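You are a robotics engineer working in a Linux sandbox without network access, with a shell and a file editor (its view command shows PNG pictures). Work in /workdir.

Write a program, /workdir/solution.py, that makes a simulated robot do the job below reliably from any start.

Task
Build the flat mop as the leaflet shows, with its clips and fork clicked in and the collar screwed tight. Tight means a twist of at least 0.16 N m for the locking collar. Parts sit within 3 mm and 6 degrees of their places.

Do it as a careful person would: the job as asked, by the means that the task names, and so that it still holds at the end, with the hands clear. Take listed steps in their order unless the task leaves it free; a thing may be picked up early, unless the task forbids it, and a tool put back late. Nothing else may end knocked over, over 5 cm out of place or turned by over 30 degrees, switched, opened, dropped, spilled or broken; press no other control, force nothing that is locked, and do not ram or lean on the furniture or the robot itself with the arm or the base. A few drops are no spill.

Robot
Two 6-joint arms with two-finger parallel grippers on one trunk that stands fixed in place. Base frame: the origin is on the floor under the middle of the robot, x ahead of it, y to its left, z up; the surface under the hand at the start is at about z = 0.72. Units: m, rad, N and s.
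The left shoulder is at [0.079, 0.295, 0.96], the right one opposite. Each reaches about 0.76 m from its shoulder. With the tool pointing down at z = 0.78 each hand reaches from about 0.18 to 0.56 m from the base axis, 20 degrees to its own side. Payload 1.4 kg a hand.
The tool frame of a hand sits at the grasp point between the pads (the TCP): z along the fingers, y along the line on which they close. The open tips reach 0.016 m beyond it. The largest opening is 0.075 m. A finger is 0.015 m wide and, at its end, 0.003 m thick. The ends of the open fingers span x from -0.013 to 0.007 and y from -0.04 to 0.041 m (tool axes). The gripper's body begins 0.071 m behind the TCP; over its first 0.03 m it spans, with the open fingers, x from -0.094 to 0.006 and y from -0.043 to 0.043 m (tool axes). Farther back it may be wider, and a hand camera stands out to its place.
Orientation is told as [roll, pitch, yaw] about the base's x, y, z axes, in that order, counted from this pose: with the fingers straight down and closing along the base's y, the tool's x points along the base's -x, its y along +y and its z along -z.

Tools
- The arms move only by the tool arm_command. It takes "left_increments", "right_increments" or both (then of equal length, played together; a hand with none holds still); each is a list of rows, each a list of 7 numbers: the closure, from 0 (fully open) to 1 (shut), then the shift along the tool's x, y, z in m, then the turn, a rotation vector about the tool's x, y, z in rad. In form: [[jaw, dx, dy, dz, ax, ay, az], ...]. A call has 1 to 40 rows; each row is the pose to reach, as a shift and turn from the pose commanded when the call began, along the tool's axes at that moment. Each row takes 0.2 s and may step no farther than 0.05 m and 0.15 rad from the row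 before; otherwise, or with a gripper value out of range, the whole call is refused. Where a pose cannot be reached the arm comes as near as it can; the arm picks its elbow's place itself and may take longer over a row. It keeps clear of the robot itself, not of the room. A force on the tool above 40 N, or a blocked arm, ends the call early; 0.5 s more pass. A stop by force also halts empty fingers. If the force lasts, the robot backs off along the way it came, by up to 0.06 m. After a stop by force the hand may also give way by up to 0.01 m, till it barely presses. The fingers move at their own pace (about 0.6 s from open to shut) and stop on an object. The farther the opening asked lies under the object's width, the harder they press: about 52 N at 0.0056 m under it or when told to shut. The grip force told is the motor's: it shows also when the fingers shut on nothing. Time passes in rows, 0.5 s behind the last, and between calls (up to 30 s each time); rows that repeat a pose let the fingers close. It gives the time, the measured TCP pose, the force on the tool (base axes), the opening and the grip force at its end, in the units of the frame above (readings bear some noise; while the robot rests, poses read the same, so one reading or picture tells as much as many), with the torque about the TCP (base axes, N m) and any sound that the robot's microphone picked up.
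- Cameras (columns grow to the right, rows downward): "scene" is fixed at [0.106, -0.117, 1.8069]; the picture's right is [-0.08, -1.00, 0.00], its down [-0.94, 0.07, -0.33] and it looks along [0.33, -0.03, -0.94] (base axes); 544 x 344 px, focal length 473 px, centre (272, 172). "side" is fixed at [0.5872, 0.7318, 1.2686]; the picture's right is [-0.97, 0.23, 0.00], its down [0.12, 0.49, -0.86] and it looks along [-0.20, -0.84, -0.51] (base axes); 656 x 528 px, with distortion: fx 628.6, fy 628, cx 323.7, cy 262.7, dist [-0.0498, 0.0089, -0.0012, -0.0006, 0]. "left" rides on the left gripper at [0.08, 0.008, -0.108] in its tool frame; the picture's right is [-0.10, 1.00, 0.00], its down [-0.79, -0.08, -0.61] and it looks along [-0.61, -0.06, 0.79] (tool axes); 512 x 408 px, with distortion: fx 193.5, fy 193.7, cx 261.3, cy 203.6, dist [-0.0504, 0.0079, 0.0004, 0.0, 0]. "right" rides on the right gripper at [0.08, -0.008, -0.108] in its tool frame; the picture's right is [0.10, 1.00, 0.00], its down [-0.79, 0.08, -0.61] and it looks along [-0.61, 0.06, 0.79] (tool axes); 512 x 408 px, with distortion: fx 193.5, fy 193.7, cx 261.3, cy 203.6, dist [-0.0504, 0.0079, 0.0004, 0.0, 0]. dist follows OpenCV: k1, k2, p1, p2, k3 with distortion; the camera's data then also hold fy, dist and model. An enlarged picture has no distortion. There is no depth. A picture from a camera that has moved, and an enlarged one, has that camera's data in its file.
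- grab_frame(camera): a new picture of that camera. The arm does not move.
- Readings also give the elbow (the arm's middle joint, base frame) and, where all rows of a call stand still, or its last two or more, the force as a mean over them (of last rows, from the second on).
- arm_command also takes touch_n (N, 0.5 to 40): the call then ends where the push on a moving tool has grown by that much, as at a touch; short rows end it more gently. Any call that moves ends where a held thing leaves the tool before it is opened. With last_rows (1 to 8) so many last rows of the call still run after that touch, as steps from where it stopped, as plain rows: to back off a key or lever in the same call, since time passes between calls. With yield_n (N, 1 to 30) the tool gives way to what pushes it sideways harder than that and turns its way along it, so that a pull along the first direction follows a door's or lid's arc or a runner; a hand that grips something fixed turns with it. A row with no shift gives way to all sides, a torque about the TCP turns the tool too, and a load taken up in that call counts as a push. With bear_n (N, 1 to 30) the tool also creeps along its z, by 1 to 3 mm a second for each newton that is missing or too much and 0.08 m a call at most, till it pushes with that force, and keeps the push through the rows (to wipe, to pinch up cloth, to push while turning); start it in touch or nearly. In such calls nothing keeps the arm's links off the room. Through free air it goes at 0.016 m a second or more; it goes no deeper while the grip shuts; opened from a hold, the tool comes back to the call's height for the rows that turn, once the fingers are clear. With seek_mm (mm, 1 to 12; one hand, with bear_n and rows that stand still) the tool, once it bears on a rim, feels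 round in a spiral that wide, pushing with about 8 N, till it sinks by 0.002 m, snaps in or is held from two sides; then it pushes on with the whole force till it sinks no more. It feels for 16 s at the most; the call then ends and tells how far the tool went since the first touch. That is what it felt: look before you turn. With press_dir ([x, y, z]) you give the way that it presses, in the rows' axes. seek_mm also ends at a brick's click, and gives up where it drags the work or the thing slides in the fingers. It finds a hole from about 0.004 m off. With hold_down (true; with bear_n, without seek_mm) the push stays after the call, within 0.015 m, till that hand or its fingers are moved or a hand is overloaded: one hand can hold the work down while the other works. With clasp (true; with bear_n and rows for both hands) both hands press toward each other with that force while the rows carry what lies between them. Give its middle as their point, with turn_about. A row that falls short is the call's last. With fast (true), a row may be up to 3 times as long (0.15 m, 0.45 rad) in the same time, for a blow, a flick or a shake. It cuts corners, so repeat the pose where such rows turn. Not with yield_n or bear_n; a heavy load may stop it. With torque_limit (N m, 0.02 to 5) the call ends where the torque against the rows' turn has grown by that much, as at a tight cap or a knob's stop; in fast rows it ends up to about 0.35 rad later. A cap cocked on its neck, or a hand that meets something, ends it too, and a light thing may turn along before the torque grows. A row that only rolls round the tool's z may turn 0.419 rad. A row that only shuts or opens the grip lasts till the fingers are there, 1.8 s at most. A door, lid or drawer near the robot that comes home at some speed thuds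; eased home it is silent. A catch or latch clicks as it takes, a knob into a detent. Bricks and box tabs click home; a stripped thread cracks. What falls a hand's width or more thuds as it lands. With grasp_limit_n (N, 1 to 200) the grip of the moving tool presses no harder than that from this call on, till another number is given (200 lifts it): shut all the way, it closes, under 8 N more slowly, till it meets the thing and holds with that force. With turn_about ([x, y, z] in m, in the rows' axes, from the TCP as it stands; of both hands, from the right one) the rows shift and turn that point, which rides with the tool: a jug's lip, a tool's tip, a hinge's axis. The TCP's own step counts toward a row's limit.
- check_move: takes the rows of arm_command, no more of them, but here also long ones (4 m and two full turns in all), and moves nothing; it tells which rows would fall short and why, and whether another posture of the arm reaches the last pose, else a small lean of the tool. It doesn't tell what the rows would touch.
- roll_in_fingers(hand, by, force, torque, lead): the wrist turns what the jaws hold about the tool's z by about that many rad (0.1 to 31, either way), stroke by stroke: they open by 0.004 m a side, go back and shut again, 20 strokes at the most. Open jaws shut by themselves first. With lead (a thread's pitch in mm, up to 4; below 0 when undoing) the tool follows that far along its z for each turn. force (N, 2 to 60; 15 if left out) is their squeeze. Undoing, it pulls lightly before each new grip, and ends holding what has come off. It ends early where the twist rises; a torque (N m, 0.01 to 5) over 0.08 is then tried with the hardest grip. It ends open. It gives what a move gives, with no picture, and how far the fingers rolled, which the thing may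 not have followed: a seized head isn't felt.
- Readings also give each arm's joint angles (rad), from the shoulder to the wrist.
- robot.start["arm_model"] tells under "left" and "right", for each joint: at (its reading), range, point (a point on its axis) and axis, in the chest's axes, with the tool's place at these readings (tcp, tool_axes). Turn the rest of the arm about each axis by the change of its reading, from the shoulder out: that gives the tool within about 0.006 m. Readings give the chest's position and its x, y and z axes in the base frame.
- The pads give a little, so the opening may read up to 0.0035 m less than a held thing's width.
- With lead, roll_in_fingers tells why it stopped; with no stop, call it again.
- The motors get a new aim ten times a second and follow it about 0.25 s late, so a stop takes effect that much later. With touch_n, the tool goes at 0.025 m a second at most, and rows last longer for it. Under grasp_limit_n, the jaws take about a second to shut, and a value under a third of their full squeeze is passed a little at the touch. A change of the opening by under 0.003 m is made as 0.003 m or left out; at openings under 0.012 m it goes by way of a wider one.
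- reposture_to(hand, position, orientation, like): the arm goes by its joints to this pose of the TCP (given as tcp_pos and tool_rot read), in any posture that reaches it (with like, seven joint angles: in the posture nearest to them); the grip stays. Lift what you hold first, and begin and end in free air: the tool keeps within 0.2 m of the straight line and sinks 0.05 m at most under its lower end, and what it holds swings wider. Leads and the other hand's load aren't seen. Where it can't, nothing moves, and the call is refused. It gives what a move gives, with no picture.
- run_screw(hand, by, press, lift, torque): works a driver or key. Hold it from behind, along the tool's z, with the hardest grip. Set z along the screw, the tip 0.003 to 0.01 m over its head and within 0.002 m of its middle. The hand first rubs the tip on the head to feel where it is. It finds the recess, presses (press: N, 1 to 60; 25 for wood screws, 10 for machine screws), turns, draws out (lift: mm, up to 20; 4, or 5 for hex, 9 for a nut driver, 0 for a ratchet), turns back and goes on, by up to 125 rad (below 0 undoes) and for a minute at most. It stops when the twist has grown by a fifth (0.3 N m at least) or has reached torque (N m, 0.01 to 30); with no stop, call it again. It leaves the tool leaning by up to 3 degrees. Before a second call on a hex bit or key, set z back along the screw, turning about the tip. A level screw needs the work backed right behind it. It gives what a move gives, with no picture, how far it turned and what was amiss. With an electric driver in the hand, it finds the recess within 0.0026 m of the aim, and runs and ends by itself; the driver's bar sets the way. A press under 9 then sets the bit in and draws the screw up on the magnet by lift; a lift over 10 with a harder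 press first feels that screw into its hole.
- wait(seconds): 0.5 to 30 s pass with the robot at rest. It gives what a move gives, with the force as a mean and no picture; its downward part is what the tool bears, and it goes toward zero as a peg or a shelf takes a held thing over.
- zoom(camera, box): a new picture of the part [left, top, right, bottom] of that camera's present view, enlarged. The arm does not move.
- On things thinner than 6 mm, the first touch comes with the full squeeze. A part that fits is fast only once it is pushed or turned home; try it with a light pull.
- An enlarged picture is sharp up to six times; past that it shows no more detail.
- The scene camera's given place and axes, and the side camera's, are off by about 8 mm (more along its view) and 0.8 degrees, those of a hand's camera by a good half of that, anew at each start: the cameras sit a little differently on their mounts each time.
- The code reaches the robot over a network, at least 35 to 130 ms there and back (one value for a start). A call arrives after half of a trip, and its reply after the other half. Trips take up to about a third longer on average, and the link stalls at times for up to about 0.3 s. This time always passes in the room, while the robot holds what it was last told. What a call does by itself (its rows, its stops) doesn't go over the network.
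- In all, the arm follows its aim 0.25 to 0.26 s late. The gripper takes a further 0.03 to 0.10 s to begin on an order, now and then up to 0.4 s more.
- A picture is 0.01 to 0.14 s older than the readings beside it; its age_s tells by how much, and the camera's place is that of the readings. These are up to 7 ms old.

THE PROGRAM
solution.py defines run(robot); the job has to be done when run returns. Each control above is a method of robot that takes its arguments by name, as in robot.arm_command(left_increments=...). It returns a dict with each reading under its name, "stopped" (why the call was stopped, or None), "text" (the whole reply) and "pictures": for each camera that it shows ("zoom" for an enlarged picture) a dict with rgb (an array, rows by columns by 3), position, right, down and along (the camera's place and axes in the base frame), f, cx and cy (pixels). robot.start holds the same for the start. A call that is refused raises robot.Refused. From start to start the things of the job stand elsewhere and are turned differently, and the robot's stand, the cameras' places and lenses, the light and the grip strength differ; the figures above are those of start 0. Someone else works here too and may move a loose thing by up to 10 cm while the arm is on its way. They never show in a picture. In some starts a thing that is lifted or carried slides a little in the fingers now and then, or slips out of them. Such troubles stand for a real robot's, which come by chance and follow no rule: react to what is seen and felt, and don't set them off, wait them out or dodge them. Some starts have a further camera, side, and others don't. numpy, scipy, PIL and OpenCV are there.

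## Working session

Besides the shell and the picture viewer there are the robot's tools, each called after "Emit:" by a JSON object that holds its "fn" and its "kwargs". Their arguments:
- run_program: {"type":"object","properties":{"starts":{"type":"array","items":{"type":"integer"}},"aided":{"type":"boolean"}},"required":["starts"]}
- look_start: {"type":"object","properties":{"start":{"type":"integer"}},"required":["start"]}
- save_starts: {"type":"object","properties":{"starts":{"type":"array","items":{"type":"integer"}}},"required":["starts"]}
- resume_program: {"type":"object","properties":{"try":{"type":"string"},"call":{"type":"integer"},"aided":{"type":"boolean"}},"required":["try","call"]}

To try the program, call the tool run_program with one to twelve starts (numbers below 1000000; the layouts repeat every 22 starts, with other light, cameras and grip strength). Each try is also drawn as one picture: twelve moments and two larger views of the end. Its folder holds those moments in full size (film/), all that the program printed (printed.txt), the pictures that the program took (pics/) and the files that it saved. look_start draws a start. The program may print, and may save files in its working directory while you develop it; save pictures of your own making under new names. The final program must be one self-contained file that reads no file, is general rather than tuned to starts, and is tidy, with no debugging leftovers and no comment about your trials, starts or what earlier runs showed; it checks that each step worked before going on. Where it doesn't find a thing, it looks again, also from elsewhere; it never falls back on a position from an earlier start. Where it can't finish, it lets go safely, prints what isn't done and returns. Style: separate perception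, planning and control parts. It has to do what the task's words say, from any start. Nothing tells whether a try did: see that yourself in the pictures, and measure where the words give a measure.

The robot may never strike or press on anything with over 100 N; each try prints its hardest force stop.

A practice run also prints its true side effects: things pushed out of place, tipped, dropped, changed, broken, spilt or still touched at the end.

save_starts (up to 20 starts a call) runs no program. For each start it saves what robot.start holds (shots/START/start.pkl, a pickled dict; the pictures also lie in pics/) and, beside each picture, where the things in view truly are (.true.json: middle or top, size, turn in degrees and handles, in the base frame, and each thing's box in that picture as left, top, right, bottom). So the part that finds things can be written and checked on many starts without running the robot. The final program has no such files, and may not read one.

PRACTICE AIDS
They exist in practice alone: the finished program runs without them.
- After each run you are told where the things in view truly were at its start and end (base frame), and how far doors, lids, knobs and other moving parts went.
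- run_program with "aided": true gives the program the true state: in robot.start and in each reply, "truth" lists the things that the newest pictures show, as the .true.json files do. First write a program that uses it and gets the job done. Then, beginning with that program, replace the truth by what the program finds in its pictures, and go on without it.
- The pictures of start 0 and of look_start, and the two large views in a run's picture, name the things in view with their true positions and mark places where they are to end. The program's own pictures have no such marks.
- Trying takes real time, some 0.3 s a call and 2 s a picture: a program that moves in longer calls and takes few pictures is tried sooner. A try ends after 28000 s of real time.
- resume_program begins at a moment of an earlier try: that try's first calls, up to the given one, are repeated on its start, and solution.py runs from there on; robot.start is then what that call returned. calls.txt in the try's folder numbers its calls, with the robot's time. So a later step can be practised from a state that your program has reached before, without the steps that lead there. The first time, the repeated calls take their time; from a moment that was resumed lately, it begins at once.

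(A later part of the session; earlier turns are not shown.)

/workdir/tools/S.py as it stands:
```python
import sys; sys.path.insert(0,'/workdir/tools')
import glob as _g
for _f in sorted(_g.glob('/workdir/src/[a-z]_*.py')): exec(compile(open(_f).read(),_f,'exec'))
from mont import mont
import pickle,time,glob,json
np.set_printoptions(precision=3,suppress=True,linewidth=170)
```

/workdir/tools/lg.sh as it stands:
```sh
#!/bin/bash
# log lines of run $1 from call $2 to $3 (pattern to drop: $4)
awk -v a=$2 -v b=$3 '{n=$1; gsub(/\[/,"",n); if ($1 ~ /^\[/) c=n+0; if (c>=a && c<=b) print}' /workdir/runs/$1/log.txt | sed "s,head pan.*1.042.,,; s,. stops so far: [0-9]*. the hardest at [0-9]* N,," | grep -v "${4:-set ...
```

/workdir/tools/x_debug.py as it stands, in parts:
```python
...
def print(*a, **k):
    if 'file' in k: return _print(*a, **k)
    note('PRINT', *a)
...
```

```bash
cd /workdir; cat tools/D.py | head -70; cat src/d_perception.py
```

```text
from S import *
import os
def load(run): return pickle.load(open(run+'/log.pkl','rb'))
RUNS=sorted(glob.glob('/workdir/runs/009_*')+glob.glob('/workdir/runs/010_*'))
G=lambda a,g=0.65:((np.asarray(a)/255.)**g*255).astype(np.uint8)
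KN={'mop plate':PLATE,'cloth clip':CLIP,'swivel fork':FORK,'handle socket':SOCKET,'pivot pin':PIN,'handle tube':TUBE,'locking collar':COLLAR,'handle stand':STAND}
BY={k.name:k for k in KN.values()}
def campose(c): return pose(Rotation.from_matrix(np.c_[c['right'],c['down'],c['along']]).as_matrix(),c['position'])
def tpose(t):
    k=KN[t['name']]; R=rot(Z*t['yaw']*DEG)@(rot(X*np.pi/2) if t['tilt']>45 else np.eye(3)); return pose(R,t['centre']-R@k.middle)
def things(log): return [(KN[t['name']],tpose(t)) for l in log if l['tag']=='things' for t in l['things'] if t['name'] in KN]
def tchroma(log,cam):
    c=[l for l in log if l['tag']=='wide' and l['cam']==cam][0]['pic']; v=View(c['rgb'],campose(c),c['f'],(c['cx']-.5,c['cy']-.5),(0,0))
    uv=v.project(disc(0.2,0.01)+[0.45,-0.1,0.72]); uv=uv[v.shows(uv)]; a,b=chroma(sample(v.image,uv)); return np.median(a),np.median(b)
def mkview(log,l,cam=None):
    c=l['pic']; h=l['cam']; bl=[s.moved(l['read'][h]) for s in finger_solids(l['width'][h])] if h in HANDS else []
    v=View(c['rgb'],campose(c),c['f'],(c['cx']-.5,c['cy']-.5),tchroma(log,h),bl); v.rgb=c['rgb']
    if cam is not None:
        D=cam@inv(v.camera); v.camera=cam; v.blockers=[s.moved(D) for s in v.blockers]
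    return v
def overlay(v,shape,T,txt='',blockers=(),im=None,g=0.65):
    im=G(np.clip(v.image,0,255),g).copy() if im is None else im; e=visible_edges(shape,T,v,blockers)
    for p,w in zip(e.uv,e.weight): cv2.circle(im,(int(round(p[0])),int(round(p[1]))),1,(0,255,0) if w==1 else (255,0,255),-1)
    cv2.putText(im,txt,(4,24),0,0.8,(255,255,0),2); return im
def calibrated(r,log):
    pl=pickle.load(open('/tmp/plates.pkl','rb')); c=Calibration(); P=[T for k,T in things(log) if k is PLATE][0]; c.state[-3:]=P[0,3],P[1,3],heading(P[:3,0]); c.spread[-3:,-3:]=np.diag([4e-4,4e-4,.006])**2
    for i,l in enumerate(log):
        if l['tag']=='plate':
            h=l['cam']; rd=l['read'][h]; c.update(h,rd,Fit(c.tool(h,rd)@inv(rd)@pl[r,i][0],pl[r,i][1],1,1,99))
    return c
def calview(log,l,c):
    h=l['cam']; return mkview(log,l,c.tool(h,l['read'][h])@inv(l['read'][h])@campose(l['pic'])) if h in HANDS else mkview(log,l)
def _rich(x):
    if isinstance(x,dict) and '_view' in x:
        rgb=cv2.imdecode(x['_view'],1); v=View(rgb,x['camera'],x['f'],x['centre'],x['chroma'],_rich(x['blockers'])); v.rgb=rgb; return v
    if isinstance(x,dict) and '_solid' in x: return Solid(x['_solid'].astype(float),x['planes'].astype(float))
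    if isinstance(x,list): return [_rich(y) for y in x]
    return x
class Rec:
    def __init__(s,f):
        s.__dict__.update({k:_rich(v) for k,v in pickle.load(open(f,'rb')).items()}); s.file=f
        if isinstance(getattr(s,'kind',0),str): s.kind=BY[s.kind]
def recs(pat,kind=None):
    out=[]
    for f in sorted(glob.glob('/workdir/runs/'+pat)):
        if kind is None or pickle.load(open(f,'rb')).get('kind')==kind: out.append(Rec(f))
    return out
def big(v,shape,T,scale=2,g=0.55,txt=''):
    im=cv2.resize(G(v.rgb,g),None,fx=scale,fy=scale,interpolation=cv2.INTER_CUBIC); e=visible_edges(shape,T,v)
    for p,w in zip((e.uv+.5)*scale-.5,e.weight): cv2.circle(im,(int(round(p[0])),int(round(p[1]))),1,(0,255,0) if w==1 else (0,0,255),-1)
    uv=v.project(apply(T,shape.corners))*scale; lo=np.maximum(uv.min(0)-25,0).astype(int); hi=(uv.max(0)+25).astype(int)
    im=im[lo[1]:hi[1],lo[0]:hi[0]].copy(); cv2.putText(im,txt,(4,18),0,0.55,(255,255,0),2); return im
def sheet(ims,cols,path='/workdir/view/a.png'):
    h=max(i.shape[0] for i in ims); w=max(i.shape[1] for i in ims); rows=-(-len(ims)//cols); S=np.zeros((h*rows,w*cols,3),np.uint8)
    for k,i in enumerate(ims): S[k//cols*h:k//cols*h+i.shape[0],k%cols*w:k%cols*w+i.shape[1]]=i
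    cv2.imwrite(path,S[...,::-1])
_KINDS=[PLATE,LEAFLET,STAND,CLIP,FORK,SOCKET,PIN,TUBE,COLLAR]
def ckworld(path):
    import gzip; d=pickle.load(gzip.open('/workdir/runs/'+path)); c=Calibration(); w=World(c); c.state,c.spread=d['state'],d['spread']
    th=lambda t:t and Thing(_KINDS[t[0]],t[1],t[2]); seats=[s for st in STEPS for s in st.seats]
    w.built=[(_KINDS[k],seats[i]) for k,i in d['built']]; w.loose=[th(t) for t in d['loose']]; w.stand,w.leaflet,w.bare,w.wall=th(d['stand']),th(d['leaflet']),d['bare'],d['wall']
    w.d=d; w.load=d['load'] and Load(d['load'][0],_KINDS[d['load'][1]],d['load'][2],*([np.eye(4)]*(len(d['load'])==5)),*d['load'][3:]); return w
_IDX={}
def nextview(r,k=1):
    """the k-th zoom after a record's view, from the same place"""
    run=os.path.dirname(os.path.dirname(r.file))
    if run not in _IDX: _IDX[run]=[(f,json.load(open(f))) for f in sorted(glob.glob(run+'/pics/*_zoom.json'),key=lambda f:int(os.path.basename(f).split('_')[0]))]
    L=_IDX[run]; v=r.view
    for i,(f,j) in enumerate(L):
        if abs(j['f']-v.f)<0.2 and abs(j['cx']-.5-v.centre[0])<0.2 and abs(j['cy']-.5-v.centre[1])<0.2 and np.array_equal(cv2.imread(f[:-4]+'png')[...,::-1],v.rgb):
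# =============================================================================
# Perception: fitting shapes to pictures
# =============================================================================

CLEAR_COLOURS = (TEAL, YELLOW, RED, WOOD)
OUTLINE_DOUBT = 0.07 * MM


def sample(image, uv):
    """The image's values at pixel places (..., 2)."""
    flat = uv.reshape(-1, 2).astype(np.float32)
    grid = np.resize(flat, (-(-max(len(flat), 1) // 1024), 1024, 2))
    values = cv2.remap(image, grid, None, cv2.INTER_LINEAR, borderMode=cv2.BORDER_REPLICATE)
    return values.reshape((-1,) + image.shape[2:])[:len(flat)].reshape(uv.shape[:-1] + image.shape[2:])


def thinned(count, most):
    return np.unique(np.linspace(0, count - 1, min(count, most)).astype(int))


def chroma(rgb):
    """Logarithms of red and of blue against green."""
    logs = np.log(rgb + 2.0)
    return logs[..., 0] - logs[..., 1], logs[..., 2] - logs[..., 1]


class View:
    """An undistorted picture with its camera's pose, the table's chroma in it and the solids that block it."""

    def __init__(self, rgb, camera, f, centre, table_chroma, blockers=()):
        self.image = cv2.GaussianBlur(rgb.astype(np.float32), (0, 0), 0.8)
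        self.camera, self.f, self.centre = camera, f, np.asarray(centre, float)
        self.table_chroma, self.blockers = table_chroma, list(blockers)

    @property
    def eye(self):
        return self.camera[:3, 3]

    def project(self, points):
        local = (points - self.eye) @ self.camera[:3, :3]
        return self.centre + self.f * local[..., :2] / np.maximum(local[..., 2:], 1e-3)

    def shows(self, uv, border=3):
        return ((uv > border) & (uv < np.array(self.image.shape[1::-1]) - 1 - border)).all(axis=-1)

    def scale(self, point):
        """Pixels for each metre at that point."""
        return self.f / max((point - self.eye) @ self.camera[:3, 2], 0.02)

    @cached_property
    def tints(self):
        """Red and blue against the table's, and the brightness against the picture's, as logarithms."""
        smooth = cv2.GaussianBlur(self.image, (0, 0), 0.9)
        red, blue = chroma(smooth)
        light = np.log(smooth.mean(axis=2) + 2)
        return red - self.table_chroma[0], blue - self.table_chroma[1], light - np.percentile(light[::8, ::8], 70)

    @cached_property
    def likeness(self):
        """For each colour, how much each pixel looks like it, from 0 to 1."""
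        red, blue, light = self.tints
        teal, scarlet = ramp(-red, 0.25, 0.5), ramp(red, 0.42, 0.65) * ramp(blue, -0.45, -0.25)
        yellow = ramp(-blue - red, 0.3, 0.55) * (1 - scarlet)
        plain = (1 - teal) * (1 - ramp(red, 0.15, 0.35))
        maps = {TEAL: teal, YELLOW: yellow, RED: scarlet,
                DARK: plain * ramp(blue - red, 0.05, 0.2) * ramp(-light, 0.25, 0.6),
                GREY: plain * ramp(blue - red, 0.0, 0.13) * ramp(light, -1.1, -0.6),
                WOOD: ramp(red - blue, 0.22, 0.4) * ramp(red, 0.08, 0.17) * (1 - scarlet) * (1 - yellow),
                METAL: plain * ramp(blue - red, -0.2, -0.05), CLOTH: plain}
        return [maps[colour].astype(np.float32) for colour in COLOURS]

    def like(self, colours, uv):
        """The likeness at pixel places (n, ..., 2) to each one's own colour (n)."""
        result = np.zeros(uv.shape[:-1], np.float32)
        for colour in np.unique(colours):
            result[colours == colour] = sample(self.likeness[colour], uv[colours == colour])
        return result

    @cached_property
    def edge_field(self):
        """Thin edges as vectors of their doubled angle, longer where they are clearer."""
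        dx, dy = (cv2.Sobel(self.image, cv2.CV_32F, *order, scale=1 / 4) for order in ((1, 0), (0, 1)))
        doubled = np.dstack([(dx * dx - dy * dy).sum(axis=2), 2 * (dx * dy).sum(axis=2)])
        power = np.linalg.norm(doubled, axis=2) + 1e-6
        strength = np.sqrt(power) / (self.image.mean(axis=2) + 25)
        ridge = strength > 0.85 * cv2.dilate(strength, np.ones((3, 3)))
        return doubled * (ridge * ramp(strength, 0.04, 0.16) / power)[..., None]


@dataclass
class Edges:
    """The edge samples of a shape that one view shows, in the shape's frame and in the picture."""
    points: np.ndarray
    uv: np.ndarray
    across: np.ndarray
    colour: np.ndarray
    outline: np.ndarray
    weight: np.ndarray
    outside: np.ndarray


def visible_edges(shape, T, view, blockers=(), most=400):
    eye = apply(inv(T), view.eye)
    ray = unit(eye - shape.edges[:, :3])
    a, b = (shape.edges[:, 6:9] * ray).sum(axis=1), (shape.edges[:, 9:12] * ray).sum(axis=1)
    flat = (shape.edges[:, 6:9] * shape.edges[:, 9:12]).sum(axis=1)
    contour, opening = a * b < 0, flat > 0.9999
    crease = (np.minimum(a, b) > 0.17) & (opening | (flat < 0.85))
    keep = np.flatnonzero((contour | crease) & (np.abs((shape.edges[:, 3:6] * ray).sum(axis=1)) < 0.96))
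    keep = keep[view.shows(view.project(apply(T, shape.edges[keep, :3])))]
    keep = keep[thinned(len(keep), most)]
    core, tangent, left, right, rest = np.split(shape.edges[keep], [3, 6, 9, 12], axis=1)
    a, b, contour, opening, flat = a[keep, None], b[keep, None], contour[keep], opening[keep], flat[keep, None]
    normal = unit(np.where(contour[:, None], left * np.abs(b) + right * np.abs(a), left + right))
    points, colour = core + rest[:, :1] * normal, rest[:, 1].astype(int)
    sharp = core + rest[:, :1] * (left + right) / (1 + np.maximum(flat, 0))
    world = apply(T, points)
    seen = ~hidden(shape.solids, eye, sharp + 0.1 * MM * normal, -0.03 * MM)
    seen &= ~hidden([*view.blockers, *blockers], view.eye, world + unit(view.eye - world) * 2.5 * MM, 1 * MM)
    seen &= (colour != DARK) | ~hidden(view.blockers, view.eye, 3 * world - 2 * view.eye, 1 * MM)
    outside = points + 2 * MM * normal
    outline = contour.copy()
    for solid, its_colour in zip(shape.solids, shape.colours):
        outline &= (colour != its_colour) | ~solid.crossed(eye, 3 * (points + 1 * MM * normal) - 2 * eye)
    uv = view.project(world)
    along = unit(view.project(apply(T, points + 0.1 * MM * tangent)) - uv)
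    across = np.c_[-along[:, 1], along[:, 0]]
    across *= np.where(((view.project(apply(T, outside)) - uv) * across).sum(axis=1) < 0, -1, 1)[:, None]
    weight = np.where(outline | opening, 1.0, 0.35)
    return Edges(*(column[seen] for column in (points, uv, across, colour, outline, weight, outside)))


def visible_skin(shape, T, view, blockers=(), most=120):
    """Points of the skin that the view shows, in the shape's frame, and their colours."""
    eye = apply(inv(T), view.eye)
    facing = (unit(eye - shape.skin[:, :3]) * shape.skin[:, 3:6]).sum(axis=1)
    skin = shape.skin[facing > 0.15 + 0.7 * (np.arange(len(facing)) * 0.618 % 1)]
    skin = skin[view.shows(view.project(apply(T, skin[:, :3])))]
    skin = skin[thinned(len(skin), most)]
    seen = ~hidden(shape.solids, eye, skin[:, :3] + 0.2 * MM * skin[:, 3:6])
    seen &= ~hidden([*view.blockers, *blockers], view.eye, apply(T, skin[:, :3]), 0.5 * MM)
    return skin[seen, :3], skin[seen, 6].astype(int)


def trace(view, edges, reach):
    """For each sample, the likeliest picture edge within reach pixels across it: its place and clearness."""
    reach = int(np.clip(np.ceil(reach), 2, 40))
    steps = np.arange(-reach - 3, reach + 4)
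    lines = edges.uv[:, None] + steps[:, None] * edges.across[:, None]
    along = np.c_[edges.across[:, 1], -edges.across[:, 0]][:, None]
    profile = sum(sample(view.image, lines + side * along) for side in (-2.6, -1.3, 0, 1.3, 2.6)) / 5
    slope = np.linalg.norm(profile[:, 2:] - profile[:, :-2], axis=2)[:, 1:-1]
    before, here, after = slope[:, :-2], slope[:, 1:-1], slope[:, 2:]
    contrast = here / (profile[:, 3:-3].mean(axis=2) + 25)
    like = view.like(edges.colour, lines)
    inner, outer = like[:, :-6], like[:, 6:]
    doubt = np.where(np.isin(edges.colour, CLEAR_COLOURS), 0.08, 0.45)[:, None]
    fitting = doubt + (1 - doubt) * inner * np.where(edges.outline[:, None], 1 - 0.9 * outer, outer)
    merit = ((here >= before) & (here > after)) * contrast / (contrast + 0.15) * fitting
    best = (merit * np.exp(-(steps[3:-3] / reach) ** 2)).argmax(axis=1)
    before, here, after, contrast, fitting, merit = (
        column[np.arange(len(best)), best] for column in (before, here, after, contrast, fitting, merit))
    offset = steps[3:-3][best] + np.clip((before - after) / (2 * np.minimum(before - 2 * here + after, -1e-6)), -0.5, 0.5)
    clearness = (merit > 0) * ramp(contrast, 0.03, 0.11) * ramp(fitting, 0, 0.45)
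    return edges.uv + offset[:, None] * edges.across, clearness


def belief(shifts, turns, axes=np.eye(3)):
    """The information on a pose that is known within these spreads along and about the given axes."""
    both = np.kron(np.eye(2), axes)
    return both @ np.diag(1 / np.r_[np.broadcast_to(shifts, 3), np.broadcast_to(turns, 3)] ** 2) @ both.T


@dataclass
class Fit:
    """A shape's pose from pictures; the pictures' own information on it and how well they bear it out."""
    pose: np.ndarray
    information: np.ndarray
    support: float
    colour: float
    count: int

    @property
    def score(self):
        return self.support * (0.4 + 0.6 * self.colour) * min(1.0, self.count / 25)


def fit_edges(shape, T, views, prior, reach=3 * MM, blockers=(), expected=None):
    """Moves the shape from T onto the views' edges; the prior holds it near the expected pose."""
    expected = T if expected is None else expected
    middle = shape.corners.mean(axis=0)
    reaches = [reach, reach]
    while reaches[-1] > 0.9 * MM:
        reaches.append(reaches[-1] * 0.6)
    for reach in reaches + reaches[-1:]:
        found = []
        for view in views:
            edges = visible_edges(shape, T, view, blockers)
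            if len(edges.points):
                scale = view.scale(apply(T, middle))
                found.append((view, edges, scale, *trace(view, edges, reach * scale)))
        for _ in range(3):
            information, pull, agreed, total, count = np.zeros((6, 6)), np.zeros(6), 0.0, 1e-9, 0
            for view, edges, scale, targets, clearness in found:
                world = apply(T, edges.points)
                local = (world - view.eye) @ view.camera[:3, :3]
                miss = ((targets - view.project(world)) * edges.across).sum(axis=1)
                slope = np.c_[edges.across, -(edges.across * local[:, :2]).sum(axis=1) / local[:, 2]]
                slope = slope * view.f / local[:, 2:] @ view.camera[:3, :3].T
                jacobian = np.c_[slope, np.cross(world - T[:3, 3], slope)]
                swelling = edges.outline * scale
                spread = np.hypot(0.35, 0.25 * reach * scale)
                weight = edges.weight * clearness / (1 + (miss / (2 * spread)) ** 2) ** 2 / (3 * spread**2)
                coupling = jacobian.T @ (weight * swelling)
                firmness = weight @ swelling**2 + 1 / OUTLINE_DOUBT**2
                information += jacobian.T @ (jacobian * weight[:, None]) - np.outer(coupling, coupling) / firmness
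                pull += jacobian.T @ (weight * miss) - coupling * (weight @ (swelling * miss)) / firmness
                agreed += edges.weight @ (clearness * (np.abs(miss) < np.hypot(0.9, 0.5 * MM * scale)))
                total, count = total + edges.weight.sum(), count + len(miss)
            T = nudge(T, np.linalg.solve(information + prior, pull + prior @ gap(T, expected)))
    likes = [np.zeros(1)]
    for view in views:
        points, colours = visible_skin(shape, T, view, blockers)
        likes.append(view.like(colours, view.project(apply(T, points))))
    return Fit(T, information, agreed / total, float(np.concatenate(likes).mean()), count)


def match(shape, poses, offsets, view, grain, blockers=(), keep=3):
    """The few poses, each shifted by one of the offsets, that look most like the view, for a grid of that grain."""
    blur = max(0.55 * grain * view.scale(apply(poses[0], shape.corners.mean(axis=0))), 0.7)
    edge_field = cv2.GaussianBlur(view.edge_field, (0, 0), blur) * max(1.0, 1.3 * blur)
    ranked = []
    for T in poses:
        edges = visible_edges(shape, T, view, blockers, most=140)
        skin, colours = visible_skin(shape, T, view, blockers, most=50)
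        if len(edges.points) < 12 or not len(skin) or not edges.outline.any():
            continue
        doubled = np.c_[edges.across[:, 0] ** 2 - edges.across[:, 1] ** 2, 2 * edges.across.prod(axis=1)]
        beside = (edges.points + (edges.outside - edges.points) * grain / (2 * MM))[edges.outline][::2]
        on_edges, inside, outside = (view.project(apply(T, points)[:, None] + offsets)
                                     for points in (edges.points, skin, beside))
        lines = np.minimum((sample(edge_field, on_edges) * doubled[:, None]).sum(axis=2), 1)
        merit = (edges.weight @ (lines * view.shows(on_edges, 0)) / edges.weight.sum()
                 + (view.like(colours, inside) * view.shows(inside, 0)).mean(axis=0)
                 - 0.7 * view.like(edges.colour[edges.outline][::2], outside).mean(axis=0))
        ranked += [(merit[k], shift(offsets[k]) @ T) for k in np.argsort(-merit)[:6]]
    best = []
    for _, T in sorted(ranked, key=lambda item: -item[0]):
        steps = [gap(T, other) for other in best]
        if all(np.linalg.norm(step[:3]) > 2.5 * grain or np.linalg.norm(step[3:]) > 0.4 for step in steps):
            best.append(T)
            if len(best) == keep:
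                break
    return best


def disc(radius, grain, u=X, v=Y):
    """Offsets on a grid in the plane of u and v."""
    steps = np.arange(-int(radius / grain), int(radius / grain) + 1) * grain
    a, b = (column.ravel() for column in np.meshgrid(steps, steps))
    return (np.outer(a, u) + np.outer(b, v))[np.hypot(a, b) <= radius]


def rest_poses(kind, place, rests=None):
    """Ways in which a part may lie with its middle over a place, turned in small steps."""
    poses = []
    for rest in kind.rests[:rests]:
        period = kind.period if abs(rest[2, 2]) > 0.99 else 2 * np.pi
        poses += [shift((*place[:2], 0)) @ turn(Z * a) @ rest for a in np.arange(0, max(period, 0.01), 12 * DEG)]
    return poses


def find_near(kind, poses, view, radius, doubt=1.0, blockers=()):
    """The best fit of a part on the table within the radius of these poses; doubt widens the camera's errors."""
    grain = max(kind.radius / 12, 2 * MM)
    prior = belief((0.02, 0.02, 1.5 * MM * doubt), (0.4 * DEG * doubt, 0.4 * DEG * doubt, 0.3))
    starts = match(kind.shape, poses, disc(radius, grain), view, grain, blockers)
    fits = [fit_edges(kind.shape, T, [view], prior, 1.6 * grain, blockers) for T in starts]
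    return max(fits, key=lambda fit: fit.score, default=Fit(poses[0], np.zeros((6, 6)), 0.0, 0.0, 0))
```

```bash
cd /workdir; python -c "
import cv2, numpy as np
ims=[cv2.imread('runs/031_start12/fit_%s_plate.jpg'%n) for n in ('108','114','119','143')]
print([i.shape for i in ims])
ims=[cv2.resize(i,(768,612)) for i in ims]
cv2.imwrite('view/a.png',np.vstack([np.hstack(ims[:2]),np.hstack(ims[2:])]))"; ls runs/031_start12/pics | sed -n 40,70p | tr '\n' ' '
```

```text
[(410, 512, 3), (410, 512, 3), (410, 512, 3), (410, 512, 3)]
027_zoom.png 031_zoom.json 031_zoom.png 033_zoom.json 033_zoom.png 036_zoom.json 036_zoom.png 040_zoom.json 040_zoom.png 044_zoom.json 044_zoom.png 046_zoom.json 046_zoom.png 049_zoom.json 049_zoom.png 051_zoom.json 051_zoom.png 052_zoom.json 052_zoom.png 055_zoom.json 055_zoom.png 057_zoom.json 057_zoom.png 058_zoom.json 058_zoom.png 059_zoom.json 059_zoom.png 060_zoom.json 060_zoom.png 061_zoom.json 061_zoom.png 
```

View /workdir/view/a.png

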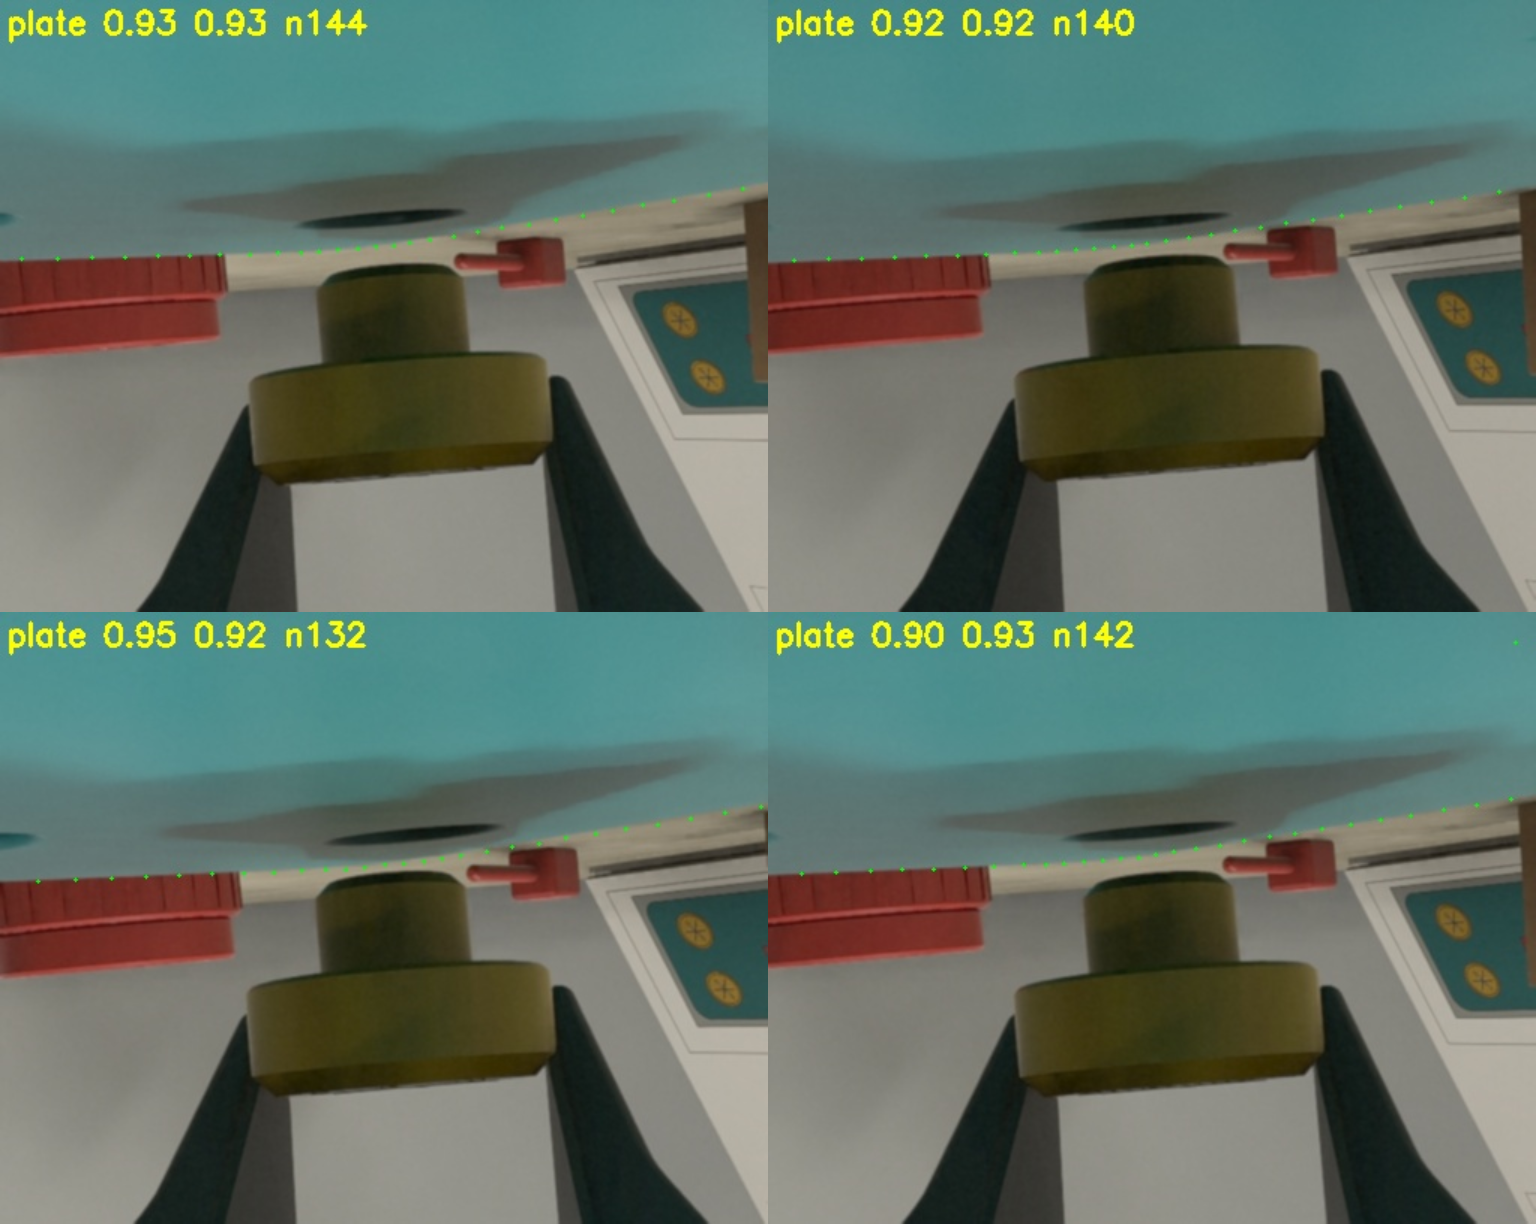

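```bash
cd /workdir; for d in runs/02[5-9]_* runs/03*; do awk -v d=$(basename $d) '/CHECKPOINT step/{s=$5} /\] plan /{p=$4} /CHECKPOINT holding/{printf "%s%s:%s", (n++?" ":d" "), s, p} / hop /{printf "h"} /TROUBLE/{printf "T"} END{print ""}' $d/log.txt; done
```

```text
025_start1 0:r7 1:r-7 2:l0 3:l-3 4:l53 5:r0 6:r0T 6:r0T 6:r0T 6:r0T 6:r0T 6:r0T 6:r0T 6:r0T
025_start2 0:r0 1:l-3 2:r-11 3:l-14TTTTTTTT
025_start3 0:l0 1:l-3 2:l-7 3:r-7 4:r0 5:r36 6:l0 7:r-22 8:r-48hTTTTTTTT
025_start4 0:r0TT 1:r-7TT 2:l0hhTTTTTTTT
025_start5 0:l29 1:l14 2:l22 3:r0 4:l52 5:r26 6:r22hh 7:r-21 8:r-49T 8:r-48T 8:r-48T 8:r-49T 8:r-49T 8:r-48T 8:r-48T 8:r-48T
025_start6 0:l-7 1:l0 2:r0 3:r0 4:r3 5:r26 6:r22T 6:r21T 6:r6T 6:r6T 6:r3T 6:r3T 6:r-3 7:r-22TTTTTTTT
026_start2 0:l0 1:l-3hhhhhh 2:l-11hh 3:r-10 4:l49 5:r0 6:l0hh 7:r-22TTTTTTTTTT
026_start6 0:l-7 1:l-3 2:r0hh 3:r0T 4:l-37TTTTTTTTTT
027_start10 0:r0h 1:r0 2:r0 3:r0 4:r-41 5:r0 6:r41hTTTTTTTTTTT
T027_start7 0:l0 1:l0 2:l-15 3:r-3 4:l56 5:r0 6:r14 7:r-22 8:r68hh
027_start8 0:r0 1:l0T 2:l-7 3:r0hh 4:l48 5:r34 6:r0 7:r-22TTTTTTTTTT
TTTTTTTTTT



031_start10 0:r0T 0:r0 1:r-22 2:r-22T 3:r26 4:r-41 5:r0 6:r54hh 7:r-22 8:r-48hhhhhhhhhhT 8:r-48hhhhhh
031_start11 0:l52hh 1:r-11hh 2:r-7 3:r-18 4:r-37 5:r0 6:r26hh 7:r-22 8:r-48
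031_start12 0:l0 1:l52hhhhhhhhhhTTTTTTTTTT
031_start13 0:l-3 1:r0 2:l-7 3:r0 4:r52 5:r19 6:r0 7:r-22 8:r-48hh
031_start14 0:r0 1:r0 2:r52 3:l0hh 4:l-37 5:r11 6:r0 7:r-22 8:r-48
031_start9 0:r26hh 1:r0 2:r0 3:r0 4:r0 5:r0 6:r11hh 7:r-22T 8:r-48
```

```bash
cd /workdir; tools/lg.sh 031_start10 455 640 'settle\|cmd .*| $\|CHECKPOINT\|PRINT\|search\|found\|slid?' 150 | head -130
```

```text
[455] plate 0.85 0.96 n300 err [-6.6 0.5 0.2] true [0.532, -0.131, 0.729] yaw 28.0 tilt 0 yaw 27.4
[455] line 0 [2.55 -3.16 7.1] [1.54 -0.5 0.16]
[460] load 0.94 0.59 n139 [-0.98 0.02 -1.09 0.18 -0.02 -0.21] err [-6.8 0.2 -0.8] true [0.532, -0.13, 0.816] yaw -151.0 tilt 0
[461] plate 0.86 0.97 n289 err [-6.6 0.4 0.2] true [0.532, -0.131, 0.729] yaw 28.0 tilt 0 yaw 27.4
[461] line 1 [-0.05 -0.37 -0.83] [-0.07 -0.1 -0.34]
[462] IN socket entered 10.980 of 12.000 [-0.1 0.4 0.1]
[464] LACK 0.000 -2.082 [2. 1.2 -4.1]
[468] plate 0.82 0.89 n234 err [-7.7 2.8 0.3] true [0.532, -0.131, 0.729] yaw 28.0 tilt 0 yaw 27.6
[469] SEATED socket [-0.06 -0.59 -0.55 -0.54 0.06 -0.5] 0.705 err [-7.7 2.7 -0.4] true [0.532, -0.131, 0.783] yaw -152.0 tilt 0
[469] plan r37,r37 cost 9.200 at [0.68 -0.18 0.74] crooked spare 25
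[474] thing 0.94 0.90 n122 pin err [-3.7 -3.1 -0.6] true [0.716, -0.194, 0.728] yaw 158.0 tilt 0 yaw -23.0
[478] pick miss [-0.74 -2.77 -2.8]
[479] pick miss [-0.88 -0.31 -0.46]
[480] pick miss [0.23 -0.76 0.34]
[483] load 0.94 0.95 n18 [-4.42 -0.02 5.83 -0.05 17.45 0.04] err [-2.1 -0.5 -8.7] true [0.719, -0.188, 0.745] yaw 178.0 tilt 1
[483] plan r54 cost 3.008 at [0.48 -0.15 0.77] spare 150
[486] load 0.98 0.95 n18 [-0.77 0.26 1.03 -0.04 -0.02 0.07] err [-3.8 5.1 -9.1] true [0.467, -0.166, 0.773] yaw -154.0 tilt 16
[487] plate 0.71 0.78 n193 err [-8. 2.6 0.6] true [0.532, -0.131, 0.729] yaw 28.0 tilt 0 yaw 27.8
[487] line 0 [-8.59 -0.6 -0.43] [1.7 -0.51 0.52]
[490] load 0.85 0.95 n18 [-0.79 0.22 1.16 -0.01 -0.02 0.02] err [-3.3 5.9 -9.3] true [0.475, -0.162, 0.773] yaw -153.0 tilt 18
[491] plate 0.58 0.77 n195 err [-8.7 2.4 0.3] true [0.532, -0.131, 0.729] yaw 28.0 tilt 0 yaw 27.8
[491] line 1 [1.89 -0.26 0.52] [0.12 -0.15 -0.08]
[493] plate 0.63 0.70 n112 err [-8.6 2.6 0.2] true [0.532, -0.131, 0.729] yaw 28.0 tilt 0 yaw 27.9
[493] IN pin entered 6.238 of 7.000 [0.28 0.53 -1.3]
[495] plate 0.71 0.74 n116 err [-8.4 3. 0.4] true [0.532, -0.131, 0.729] yaw 28.0 tilt 0 yaw 28.0
[495] IN pin entered 14.242 of 17.000 [2.63 1.54 -0.61]
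[497] plate 0.60 0.75 n115 err [-8.6 2.8 -0.2] true [0.539, -0.127, 0.729] yaw 28.0 tilt 0 yaw 28.1
[497] IN pin entered 17.736 of 29.000 [3.71 1.42 -3.3]
[502] load 0.98 0.86 n31 [0.06 -0.07 -0.13 0.67 -18.46 0.58] err [-5.7 3.6 0.4] true [0.468, -0.167, 0.775] yaw -153.0 tilt 17
[503] plate 0.73 0.84 n199 err [-8.1 2.5 0.4] true [0.539, -0.127, 0.729] yaw 28.0 tilt 0 yaw 27.8
[503] line 0 [-20.09 -3.06 22.31] [-6.66 15.93 1.43]
[508] load 0.86 0.78 n33 [0.32 0.18 -0.11 -0.11 0.12 -0.18] err [-5.3 4. -1.2] true [0.483, -0.156, 0.764] yaw -152.0 tilt 1
[509] plate 0.69 0.90 n179 err [-8.3 2.3 -0.5] true [0.539, -0.127, 0.729] yaw 28.0 tilt 0 yaw 27.8
[509] line 1 [0.69 0.57 0.28] [-0.27 0.04 -0.07]
[509] hop [1.1 0.]
[516] plate 0.71 0.88 n104 err [-8. 2.1 -0.4] true [0.539, -0.127, 0.729] yaw 28.0 tilt 0 yaw 27.7
[516] IN pin entered 4.322 of 7.000 [3.01 0.79 -1.2]
[518] plate 0.68 0.94 n107 err [-8. 2.7 -0.9] true [0.546, -0.124, 0.729] yaw 28.0 tilt 0 yaw 27.8
[518] IN pin entered 4.633 of 17.000 [4.94 0.57 -4.99]
[523] load 0.89 0.78 n33 [0.38 0.13 -0.3 -0.09 0.06 -0.22] err [-6. 3.7 -0.4] true [0.468, -0.166, 0.764] yaw -153.0 tilt 3
[524] plate 0.72 0.90 n169 err [-7.8 2.3 -0.3] true [0.546, -0.124, 0.729] yaw 28.0 tilt 0 yaw 27.8
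[524] line 0 [-25.99 -1.02 0.17] [1.47 -0.54 0.66]
[528] load 0.85 0.77 n33 [0.38 0.15 -0.22 -0.14 0.04 -0.18] err [-5.7 3.4 -0.2] true [0.491, -0.153, 0.763] yaw -152.0 tilt 1
[529] plate 0.69 0.91 n177 err [-8.6 2.4 -0.4] true [0.546, -0.124, 0.729] yaw 28.0 tilt 0 yaw 27.8
[529] line 1 [1.1 -0.62 0.2] [-0.15 0.14 -0.]
[529] hop [-1.1 0.]
[532] plate 0.77 0.94 n102 err [-8.5 2.2 -0.2] true [0.546, -0.124, 0.729] yaw 28.0 tilt 0 yaw 27.7
[532] IN pin entered 5.857 of 7.000 [1.63 -1.2 -0.3]
[534] plate 0.69 0.90 n103 err [-8.4 2.4 -0.3] true [0.546, -0.124, 0.729] yaw 28.0 tilt 0 yaw 27.7
[534] IN pin entered 17.618 of 17.000 [1.52 0.1 -1.2]
[536] plate 0.74 0.86 n99 err [-8. 1.9 -0.3] true [0.546, -0.124, 0.729] yaw 28.0 tilt 0 yaw 27.7
[536] IN pin entered 29.249 of 29.000 [1.74 -0.12 -0.1]
[538] plate 0.72 0.79 n111 err [-8.2 2.5 -0.2] true [0.546, -0.124, 0.729] yaw 28.0 tilt 0 yaw 27.7
[538] IN pin entered 38.764 of 41.000 [3.34 -0.51 -1.6]
[539] LACK 2.174 [3.6 1.7 -2.1]
[540] LACK 1.857 [2.9 1.4 1.4] []
[544] plate 0.75 0.90 n143 err [-6.7 -0.3 1.2] true [0.549, -0.123, 0.729] yaw 29.0 tilt 0 yaw 28.0
[545] SEATED pin [-10.48 1.07 -0.93 4.17 -0.78 -0.38] 0.826 err [0.9 4. 3.] true [0.532, -0.132, 0.761] yaw -153.0 tilt 3
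[549] plate 0.69 0.94 n177 err [-8. -0.9 -0.3] true [0.549, -0.123, 0.729] yaw 29.0 tilt 0 yaw 28.0
[551] pushed [-3.57 -3.38 0.15] [2.2 1.6 -0.6]
[556] plate 0.69 0.88 n180 err [-8.6 1.7 0.8] true [0.551, -0.123, 0.729] yaw 29.0 tilt 0 yaw 28.3
[566] plate 0.68 0.87 n172 err [-7.7 -0.9 1.2] true [0.551, -0.123, 0.729] yaw 29.0 tilt 0 yaw 28.1
[567] SEATED pin [0.08 0.72 -2.44 -1.89 -0.75 -0.66] 0.875 err [-3.2 1.2 2.] true [0.537, -0.13, 0.762] yaw -153.0 tilt 3
[568] plate 0.66 0.85 n173 err [-7.7 -0.8 1.3] true [0.551, -0.123, 0.729] yaw 29.0 tilt 0 yaw 28.2
[569] SEATED socket [0.42 0.17 0.16 0.11 0.19 -1.33] 0.683 err [-7.2 -0.8 0.5] true [0.55, -0.123, 0.783] yaw -154.0 tilt 0
[569] plan r-22,r-22 cost 0.659 at [0.54 -0.4 0.84] spare 85
[574] thing 0.78 0.92 n85 tube err [-7.6 -0.4 0.7] true [0.549, -0.399, 0.834] yaw -110.0 tilt 0 yaw -20.3
[577] pick miss [-0.74 0.69 0.73]
[578] pick miss [-0.17 -0.25 0.49]
[579] pick miss [0.03 0.75 0.07]
[582] load 0.92 0.90 n55 [0.17 0.41 -0.44 0.67 0.29 0.3] err [-8.3 1.2 2.1] true [0.549, -0.399, 0.883] yaw -110.0 tilt 2
[582] plan r-22 cost 0.436 at [0.54 -0.13 0.89] spare 47
[585] load 0.90 0.92 n54 [-0.54 0.08 -0.79 0.75 -0.33 0.32] err [-5.3 -0.1 2.2] true [0.547, -0.122, 0.928] yaw -77.0 tilt 4
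[586] plate 0.67 0.95 n374 err [-6.1 -0.1 1.5] true [0.551, -0.123, 0.729] yaw 29.0 tilt 0 yaw 28.1
[586] line 0 [4.03 -6.91 -2.36] [2.94 -2.03 -0.01]
[590] load 0.98 0.93 n55 [-0.03 0.01 -0.51 0.72 0.24 0.31] err [-5.4 0.8 2.2] true [0.55, -0.124, 0.93] yaw -76.0 tilt 0
[591] plate 0.64 0.95 n366 err [-6.4 -0.1 1.] true [0.551, -0.123, 0.729] yaw 29.0 tilt 0 yaw 28.0
[591] line 1 [-1.33 0.02 -0.07] [-0.87 -0.03 -0.]
[595] load 1.00 0.93 n56 [0.2 0.01 -0.35 0.63 0.5 0.27] err [-6.2 0.9 1.] true [0.55, -0.124, 0.932] yaw -76.0 tilt 1
[596] plate 0.63 0.95 n368 err [-6.7 0.3 0.9] true [0.551, -0.123, 0.729] yaw 29.0 tilt 0 yaw 28.1
[596] line 2 [-0.68 -0.26 0.85] [-0.4 0.22 0.]
[597] IN tube entered 12.361 of 12.000 [-3.9 -1.1 -0.1]
[598] LACK 2.192 [-0.4 -1.1 0.3]
[599] LACK -1.696 [2.6 0.4 -2.9] []
[603] plate 0.69 0.93 n184 err [-6.8 -0.5 0.4] true [0.551, -0.123, 0.729] yaw 29.0 tilt 0 yaw 28.0
[604] SEATED tube [-0.1 0.01 0.83 -0.35 0.22 -0.] 0.652 err [-5.6 -0.5 -0.3] true [0.55, -0.125, 0.888] yaw -77.0 tilt 0
[604] plan r0,r0,r-48,r-48 cost 5.933 at [0.3 -0.4 0.74] spare 173
[608] thing 0.84 0.75 n147 collar err [-10.3 -1.8 0.7] true [0.31, -0.406, 0.733] yaw 99.0 tilt 0 yaw -4.0
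[608] plan r0,r0,r-48,r-48 cost 5.933 at [0.3 -0.41 0.74] spare 182
[612] thing 0.87 0.71 n148 collar err [-11.2 -2.1 1.3] true [0.31, -0.406, 0.733] yaw 99.0 tilt 0 yaw -7.6
[615] pick miss [-1.37 0.17 -0.24]
[616] pick miss [-1.29 -1.4 0.27]
[617] pick miss [-0.48 -0.51 -0.69]
[620] load 0.83 0.88 n116 [-0.11 0.07 0.55 0.26 0.4 0.] err [-11.3 0.5 0.6] true [0.309, -0.407, 0.759] yaw 100.0 tilt 1
[620] plan r1,r-48,r-48 cost 6.001 at [0.54 -0.4 0.79] spare 55
[622] load 0.84 0.86 n122 [0.84 -0.02 3.77 0.13 -0.34 0.] err [-8.8 0.2 0.6] true [0.547, -0.402, 0.807] yaw -6.0 tilt 3
[625] down [-0.05 -1.18 0.17] [1.8 -0.7 -1.2]
[629] thing 0.91 0.83 n149 collar err [-8.9 -0.5 1.9] true [0.547, -0.4, 0.783] yaw -6.0 tilt 0 yaw -115.2
[629] plan r-48,r-48 cost 3.095 at [0.54 -0.39 0.79] spare 93
[634] thing 0.88 0.85 n146 collar err [-9.7 -1.3 0.8] true [0.547, -0.4, 0.783] yaw -6.0 tilt 0 yaw -106.7
[638] pick miss [0. -1.42 3.65]
[639] pick miss [-0.69 0.55 2.06]
[640] pick miss [-0.09 -1.51 -0.69]
```

```bash
cd /workdir; tools/lg.sh 031_start10 641 860 'settle\|cmd .*| $\|CHECKPOINT\|PRINT\|search\|found\|slid?\|\] t ' 150 | head -90; grep -n "stopped\|blocked" runs/031_start10/log.txt | cut -c1-200 | head
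```

```text
[643] load 0.84 0.63 n96 [-0.23 0.04 0.06 -0.02 0.27 -0.05] err [-9.2 0.4 0.5] true [0.544, -0.401, 0.804] yaw -6.0 tilt 1
[643] plan r-48 cost 1.890 at [0.54 -0.12 0.82] spare 73
[646] load 0.67 0.63 n96 [-0.18 0.05 -0.16 -0.09 0.35 -0.1] err [-6.3 0. 1.4] true [0.576, -0.143, 1.009] yaw 28.0 tilt 3
[647] plate 0.81 0.86 n41 err [-5.7 -0.2 1.2] true [0.551, -0.123, 0.729] yaw 29.0 tilt 0 yaw 28.1
[647] tube 0.70 0.78 n91 [0.12 -0.17 -0.]
[651] IN collar entered 15.544 of 15.000 [-2.4 -1.5 -0.4]
[652] IN collar entered 27.669 of 30.000 [-0.9 -1.1 -0.1]
[653] IN collar entered 39.570 of 41.000 [-1.3 -0.6 -0.2]
[654] IN collar entered 42.202 of 53.000 [-2.1 -3.5 -2.3]
[655] nudged 43.822 [1.4 2.4 -3.3]
[657] hop [1.4 0.]
[661] IN collar entered 13.856 of 15.000 [-0.7 -0. 0.1]
[662] IN collar entered 27.038 of 30.000 [-0.9 -2. 0.4]
[663] IN collar entered 40.361 of 41.000 [-0.6 -1.6 0.3]
[664] IN collar entered 42.533 of 53.000 [1.5 -0.7 -2.7]
[665] nudged 43.920 [1.4 2.1 -3.6]
[667] hop [-1.4 0.]
[669] IN collar entered 15.436 of 15.000 [-2.3 -2. -0.7]
[670] IN collar entered 28.136 of 30.000 [-1.5 -1. 0.8]
[671] IN collar entered 39.911 of 41.000 [-1.8 -1. -0.2]
[672] IN collar entered 42.501 of 53.000 [-1.7 -2.5 -2.4]
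[673] nudged 43.844 [1.3 1.5 -4.3]
[678] load 0.62 0.62 n96 [-0.26 0.07 -0.03 -0.06 0.36 -0.08] err [-6.8 0.4 1.8] true [0.577, -0.144, 1.008] yaw 28.0 tilt 3
[679] plate 0.84 0.92 n39 err [-5. -0.2 0.1] true [0.551, -0.123, 0.729] yaw 29.0 tilt 0 yaw 28.2
[679] tube 0.80 0.67 n92 [0.09 -0.33 0.]
[685] IN collar entered 14.525 of 15.000 [-3. -1.6 0.8]
[686] IN collar entered 28.293 of 30.000 [-1.8 -2.9 -1.7]
[687] IN collar entered 41.047 of 41.000 [-1. -2.9 -0.7]
[688] IN collar entered 41.851 of 53.000 [0.7 -0.2 -2.1]
[689] nudged 43.153 [1.5 1. -4.3]
[691] hop [2.8 0.]
[695] IN collar entered 15.832 of 15.000 [-2.2 -3. -0.3]
[696] IN collar entered 21.046 of 30.000 [-2.3 -4. -1.7]
[697] nudged 22.960 [1.2 1.5 -4.2]
[699] hop [-2.8 0.]
[704] IN collar entered 13.556 of 15.000 [-0.3 -0.6 0.5]
[705] IN collar entered 28.390 of 30.000 [-0.5 -1.8 0.2]
[706] IN collar entered 41.041 of 41.000 [-0.3 -2. -0.7]
[707] IN collar entered 42.153 of 53.000 [-3.5 -3.4 -3.5]
[708] nudged 43.503 [1.5 2.1 -3.1]
[710] hop [0. 1.3]
[714] IN collar entered 12.970 of 15.000 [-0. -1.3 -0.]
[715] IN collar entered 31.906 of 30.000 [-1.4 -2.5 0.5]
[716] IN collar entered 38.069 of 41.000 [-1.1 -2.7 0.2]
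[717] IN collar entered 41.974 of 53.000 [-0.7 -2.3 -4.]
[718] nudged 42.995 [-1.6 -2.7 -6.]
[720] hop [0. -1.3]
[724] IN collar entered 13.162 of 15.000 [-1.7 -2.9 -0.4]
[725] IN collar entered 31.020 of 30.000 [-2.1 -2.4 0.2]
[726] IN collar entered 39.206 of 41.000 [-0.8 -3.1 -0.4]
[727] IN collar entered 42.028 of 53.000 [-1.4 -1.7 -2.6]
[728] nudged 43.672 [1.9 2.5 -4.1]
[733] load 0.68 0.62 n96 [-0.18 0.08 -0.27 -0.06 0.31 -0.08] err [-7.1 0.3 2.1] true [0.578, -0.143, 1.01] yaw 28.0 tilt 3
[734] plate 0.83 0.91 n38 err [-4.9 0.6 -0.8] true [0.551, -0.124, 0.729] yaw 29.0 tilt 0 yaw 28.2
[734] tube 0.89 0.73 n93 [0.27 -0.12 0.]
[738] hop [1.4 1.3]
[741] IN collar entered 14.230 of 15.000 [-1.5 -2.4 0.6]
[742] IN collar entered 27.428 of 30.000 [-0.2 -0.8 -0.6]
[743] IN collar entered 38.622 of 41.000 [-2.2 -1.8 -1.7]
[744] IN collar entered 38.921 of 53.000 [-1.3 -1. -1.2]
[745] nudged 39.909 [-0.7 -1.5 -4.8]
[747] hop [-1.4 -1.3]
[749] IN collar entered 15.040 of 15.000 [-1.7 -1. -0.1]
[750] IN collar entered 28.121 of 30.000 [-1.4 -1.7 -0.6]
[751] IN collar entered 38.763 of 41.000 [-3.3 -3.3 -2.]
[752] IN collar entered 39.397 of 53.000 [-2.2 -1.5 -3.8]
[753] nudged 40.539 [1.2 2.2 -3.4]
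[755] hop [1.4 -1.3]
[760] IN collar entered 12.777 of 15.000 [-4.7 -4.6 -2.2]
[761] IN collar entered 28.576 of 30.000 [0.3 -0.9 -0.1]
[762] IN collar entered 38.803 of 41.000 [-0.5 -2. -1.7]
[763] IN collar entered 39.281 of 53.000 [-0.4 -1.8 -2.8]
[764] nudged 40.274 [2.5 1.6 -3.2]
[766] hop [-1.4 1.3]
[771] IN collar entered 14.598 of 15.000 [-1.6 -1.7 -0.4]
[772] IN collar entered 29.352 of 30.000 [-1.4 -1.6 0.2]
[773] IN collar entered 38.751 of 41.000 [-1.5 -1.9 -0.8]
[774] IN collar entered 39.567 of 53.000 [-0.5 -2.2 -3.7]
[775] nudged 40.693 [-0.5 1. -4.1]
[777] TROUBLE the collar does not go in
[783] plate 0.64 0.65 n308 
[785] plate 0.80 0.94 n197 err [-8. 1.9 -0.1] true [0.551, -0.124, 0.729] yaw 29.0 tilt 0 yaw 27.8
[793] wall -0.747
[793] plan r-48 cost 1.879 at [0.54 -0.13 0.82] spare 74
[796] load 0.56 0.57 n94 [-1.56 0.06 1.03 0.03 0.07 0.02] err [-3.5 -0.2 2.5] true [0.557, -0.084, 1.004] yaw 163.0 tilt 3
[797] plate 0.75 0.92 n35 err [-4.4 1. 2.6] true [0.551, -0.124, 0.729] yaw 29.0 tilt 0 yaw 28.0
[797] tube 0.65 0.93 n96 [0.43 0.08 -0.]
[801] IN collar entered 15.979 of 15.000 [-3. -0.6 -0.3]
[802] IN collar entered 28.714 of 30.000 [-3. -1. -0.3]
[803] IN collar entered 40.592 of 41.000 [-3.3 -0.2 -0.7]
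219:[244 40s]   cmd right 9 {} F [-2.  -1.8  0.6] T [-0.02 -0.09 -0.04] w 0.0 | stopped in row 9 (right hand): the arm was blocked (hand on something outside); the commanded pose is now the measured o
229:[257 41s]   cmd right 9 {} F [-2.6 -1.6  0.3] T [-0.02 -0.11 -0.03] w 0.0 | heard: snap / stopped in row 9 (right hand): the arm was blocked (hand on something outside); the commanded pose is now 
329:[365 67s]   cmd right 9 {} F [-2.8  0.1  1.5] T [-0.01 -0.03  0.03] w 0.0 | stopped in row 5 (right hand): the force on the tool passed its limit at 40 N (the readings are from after the stop); th
```

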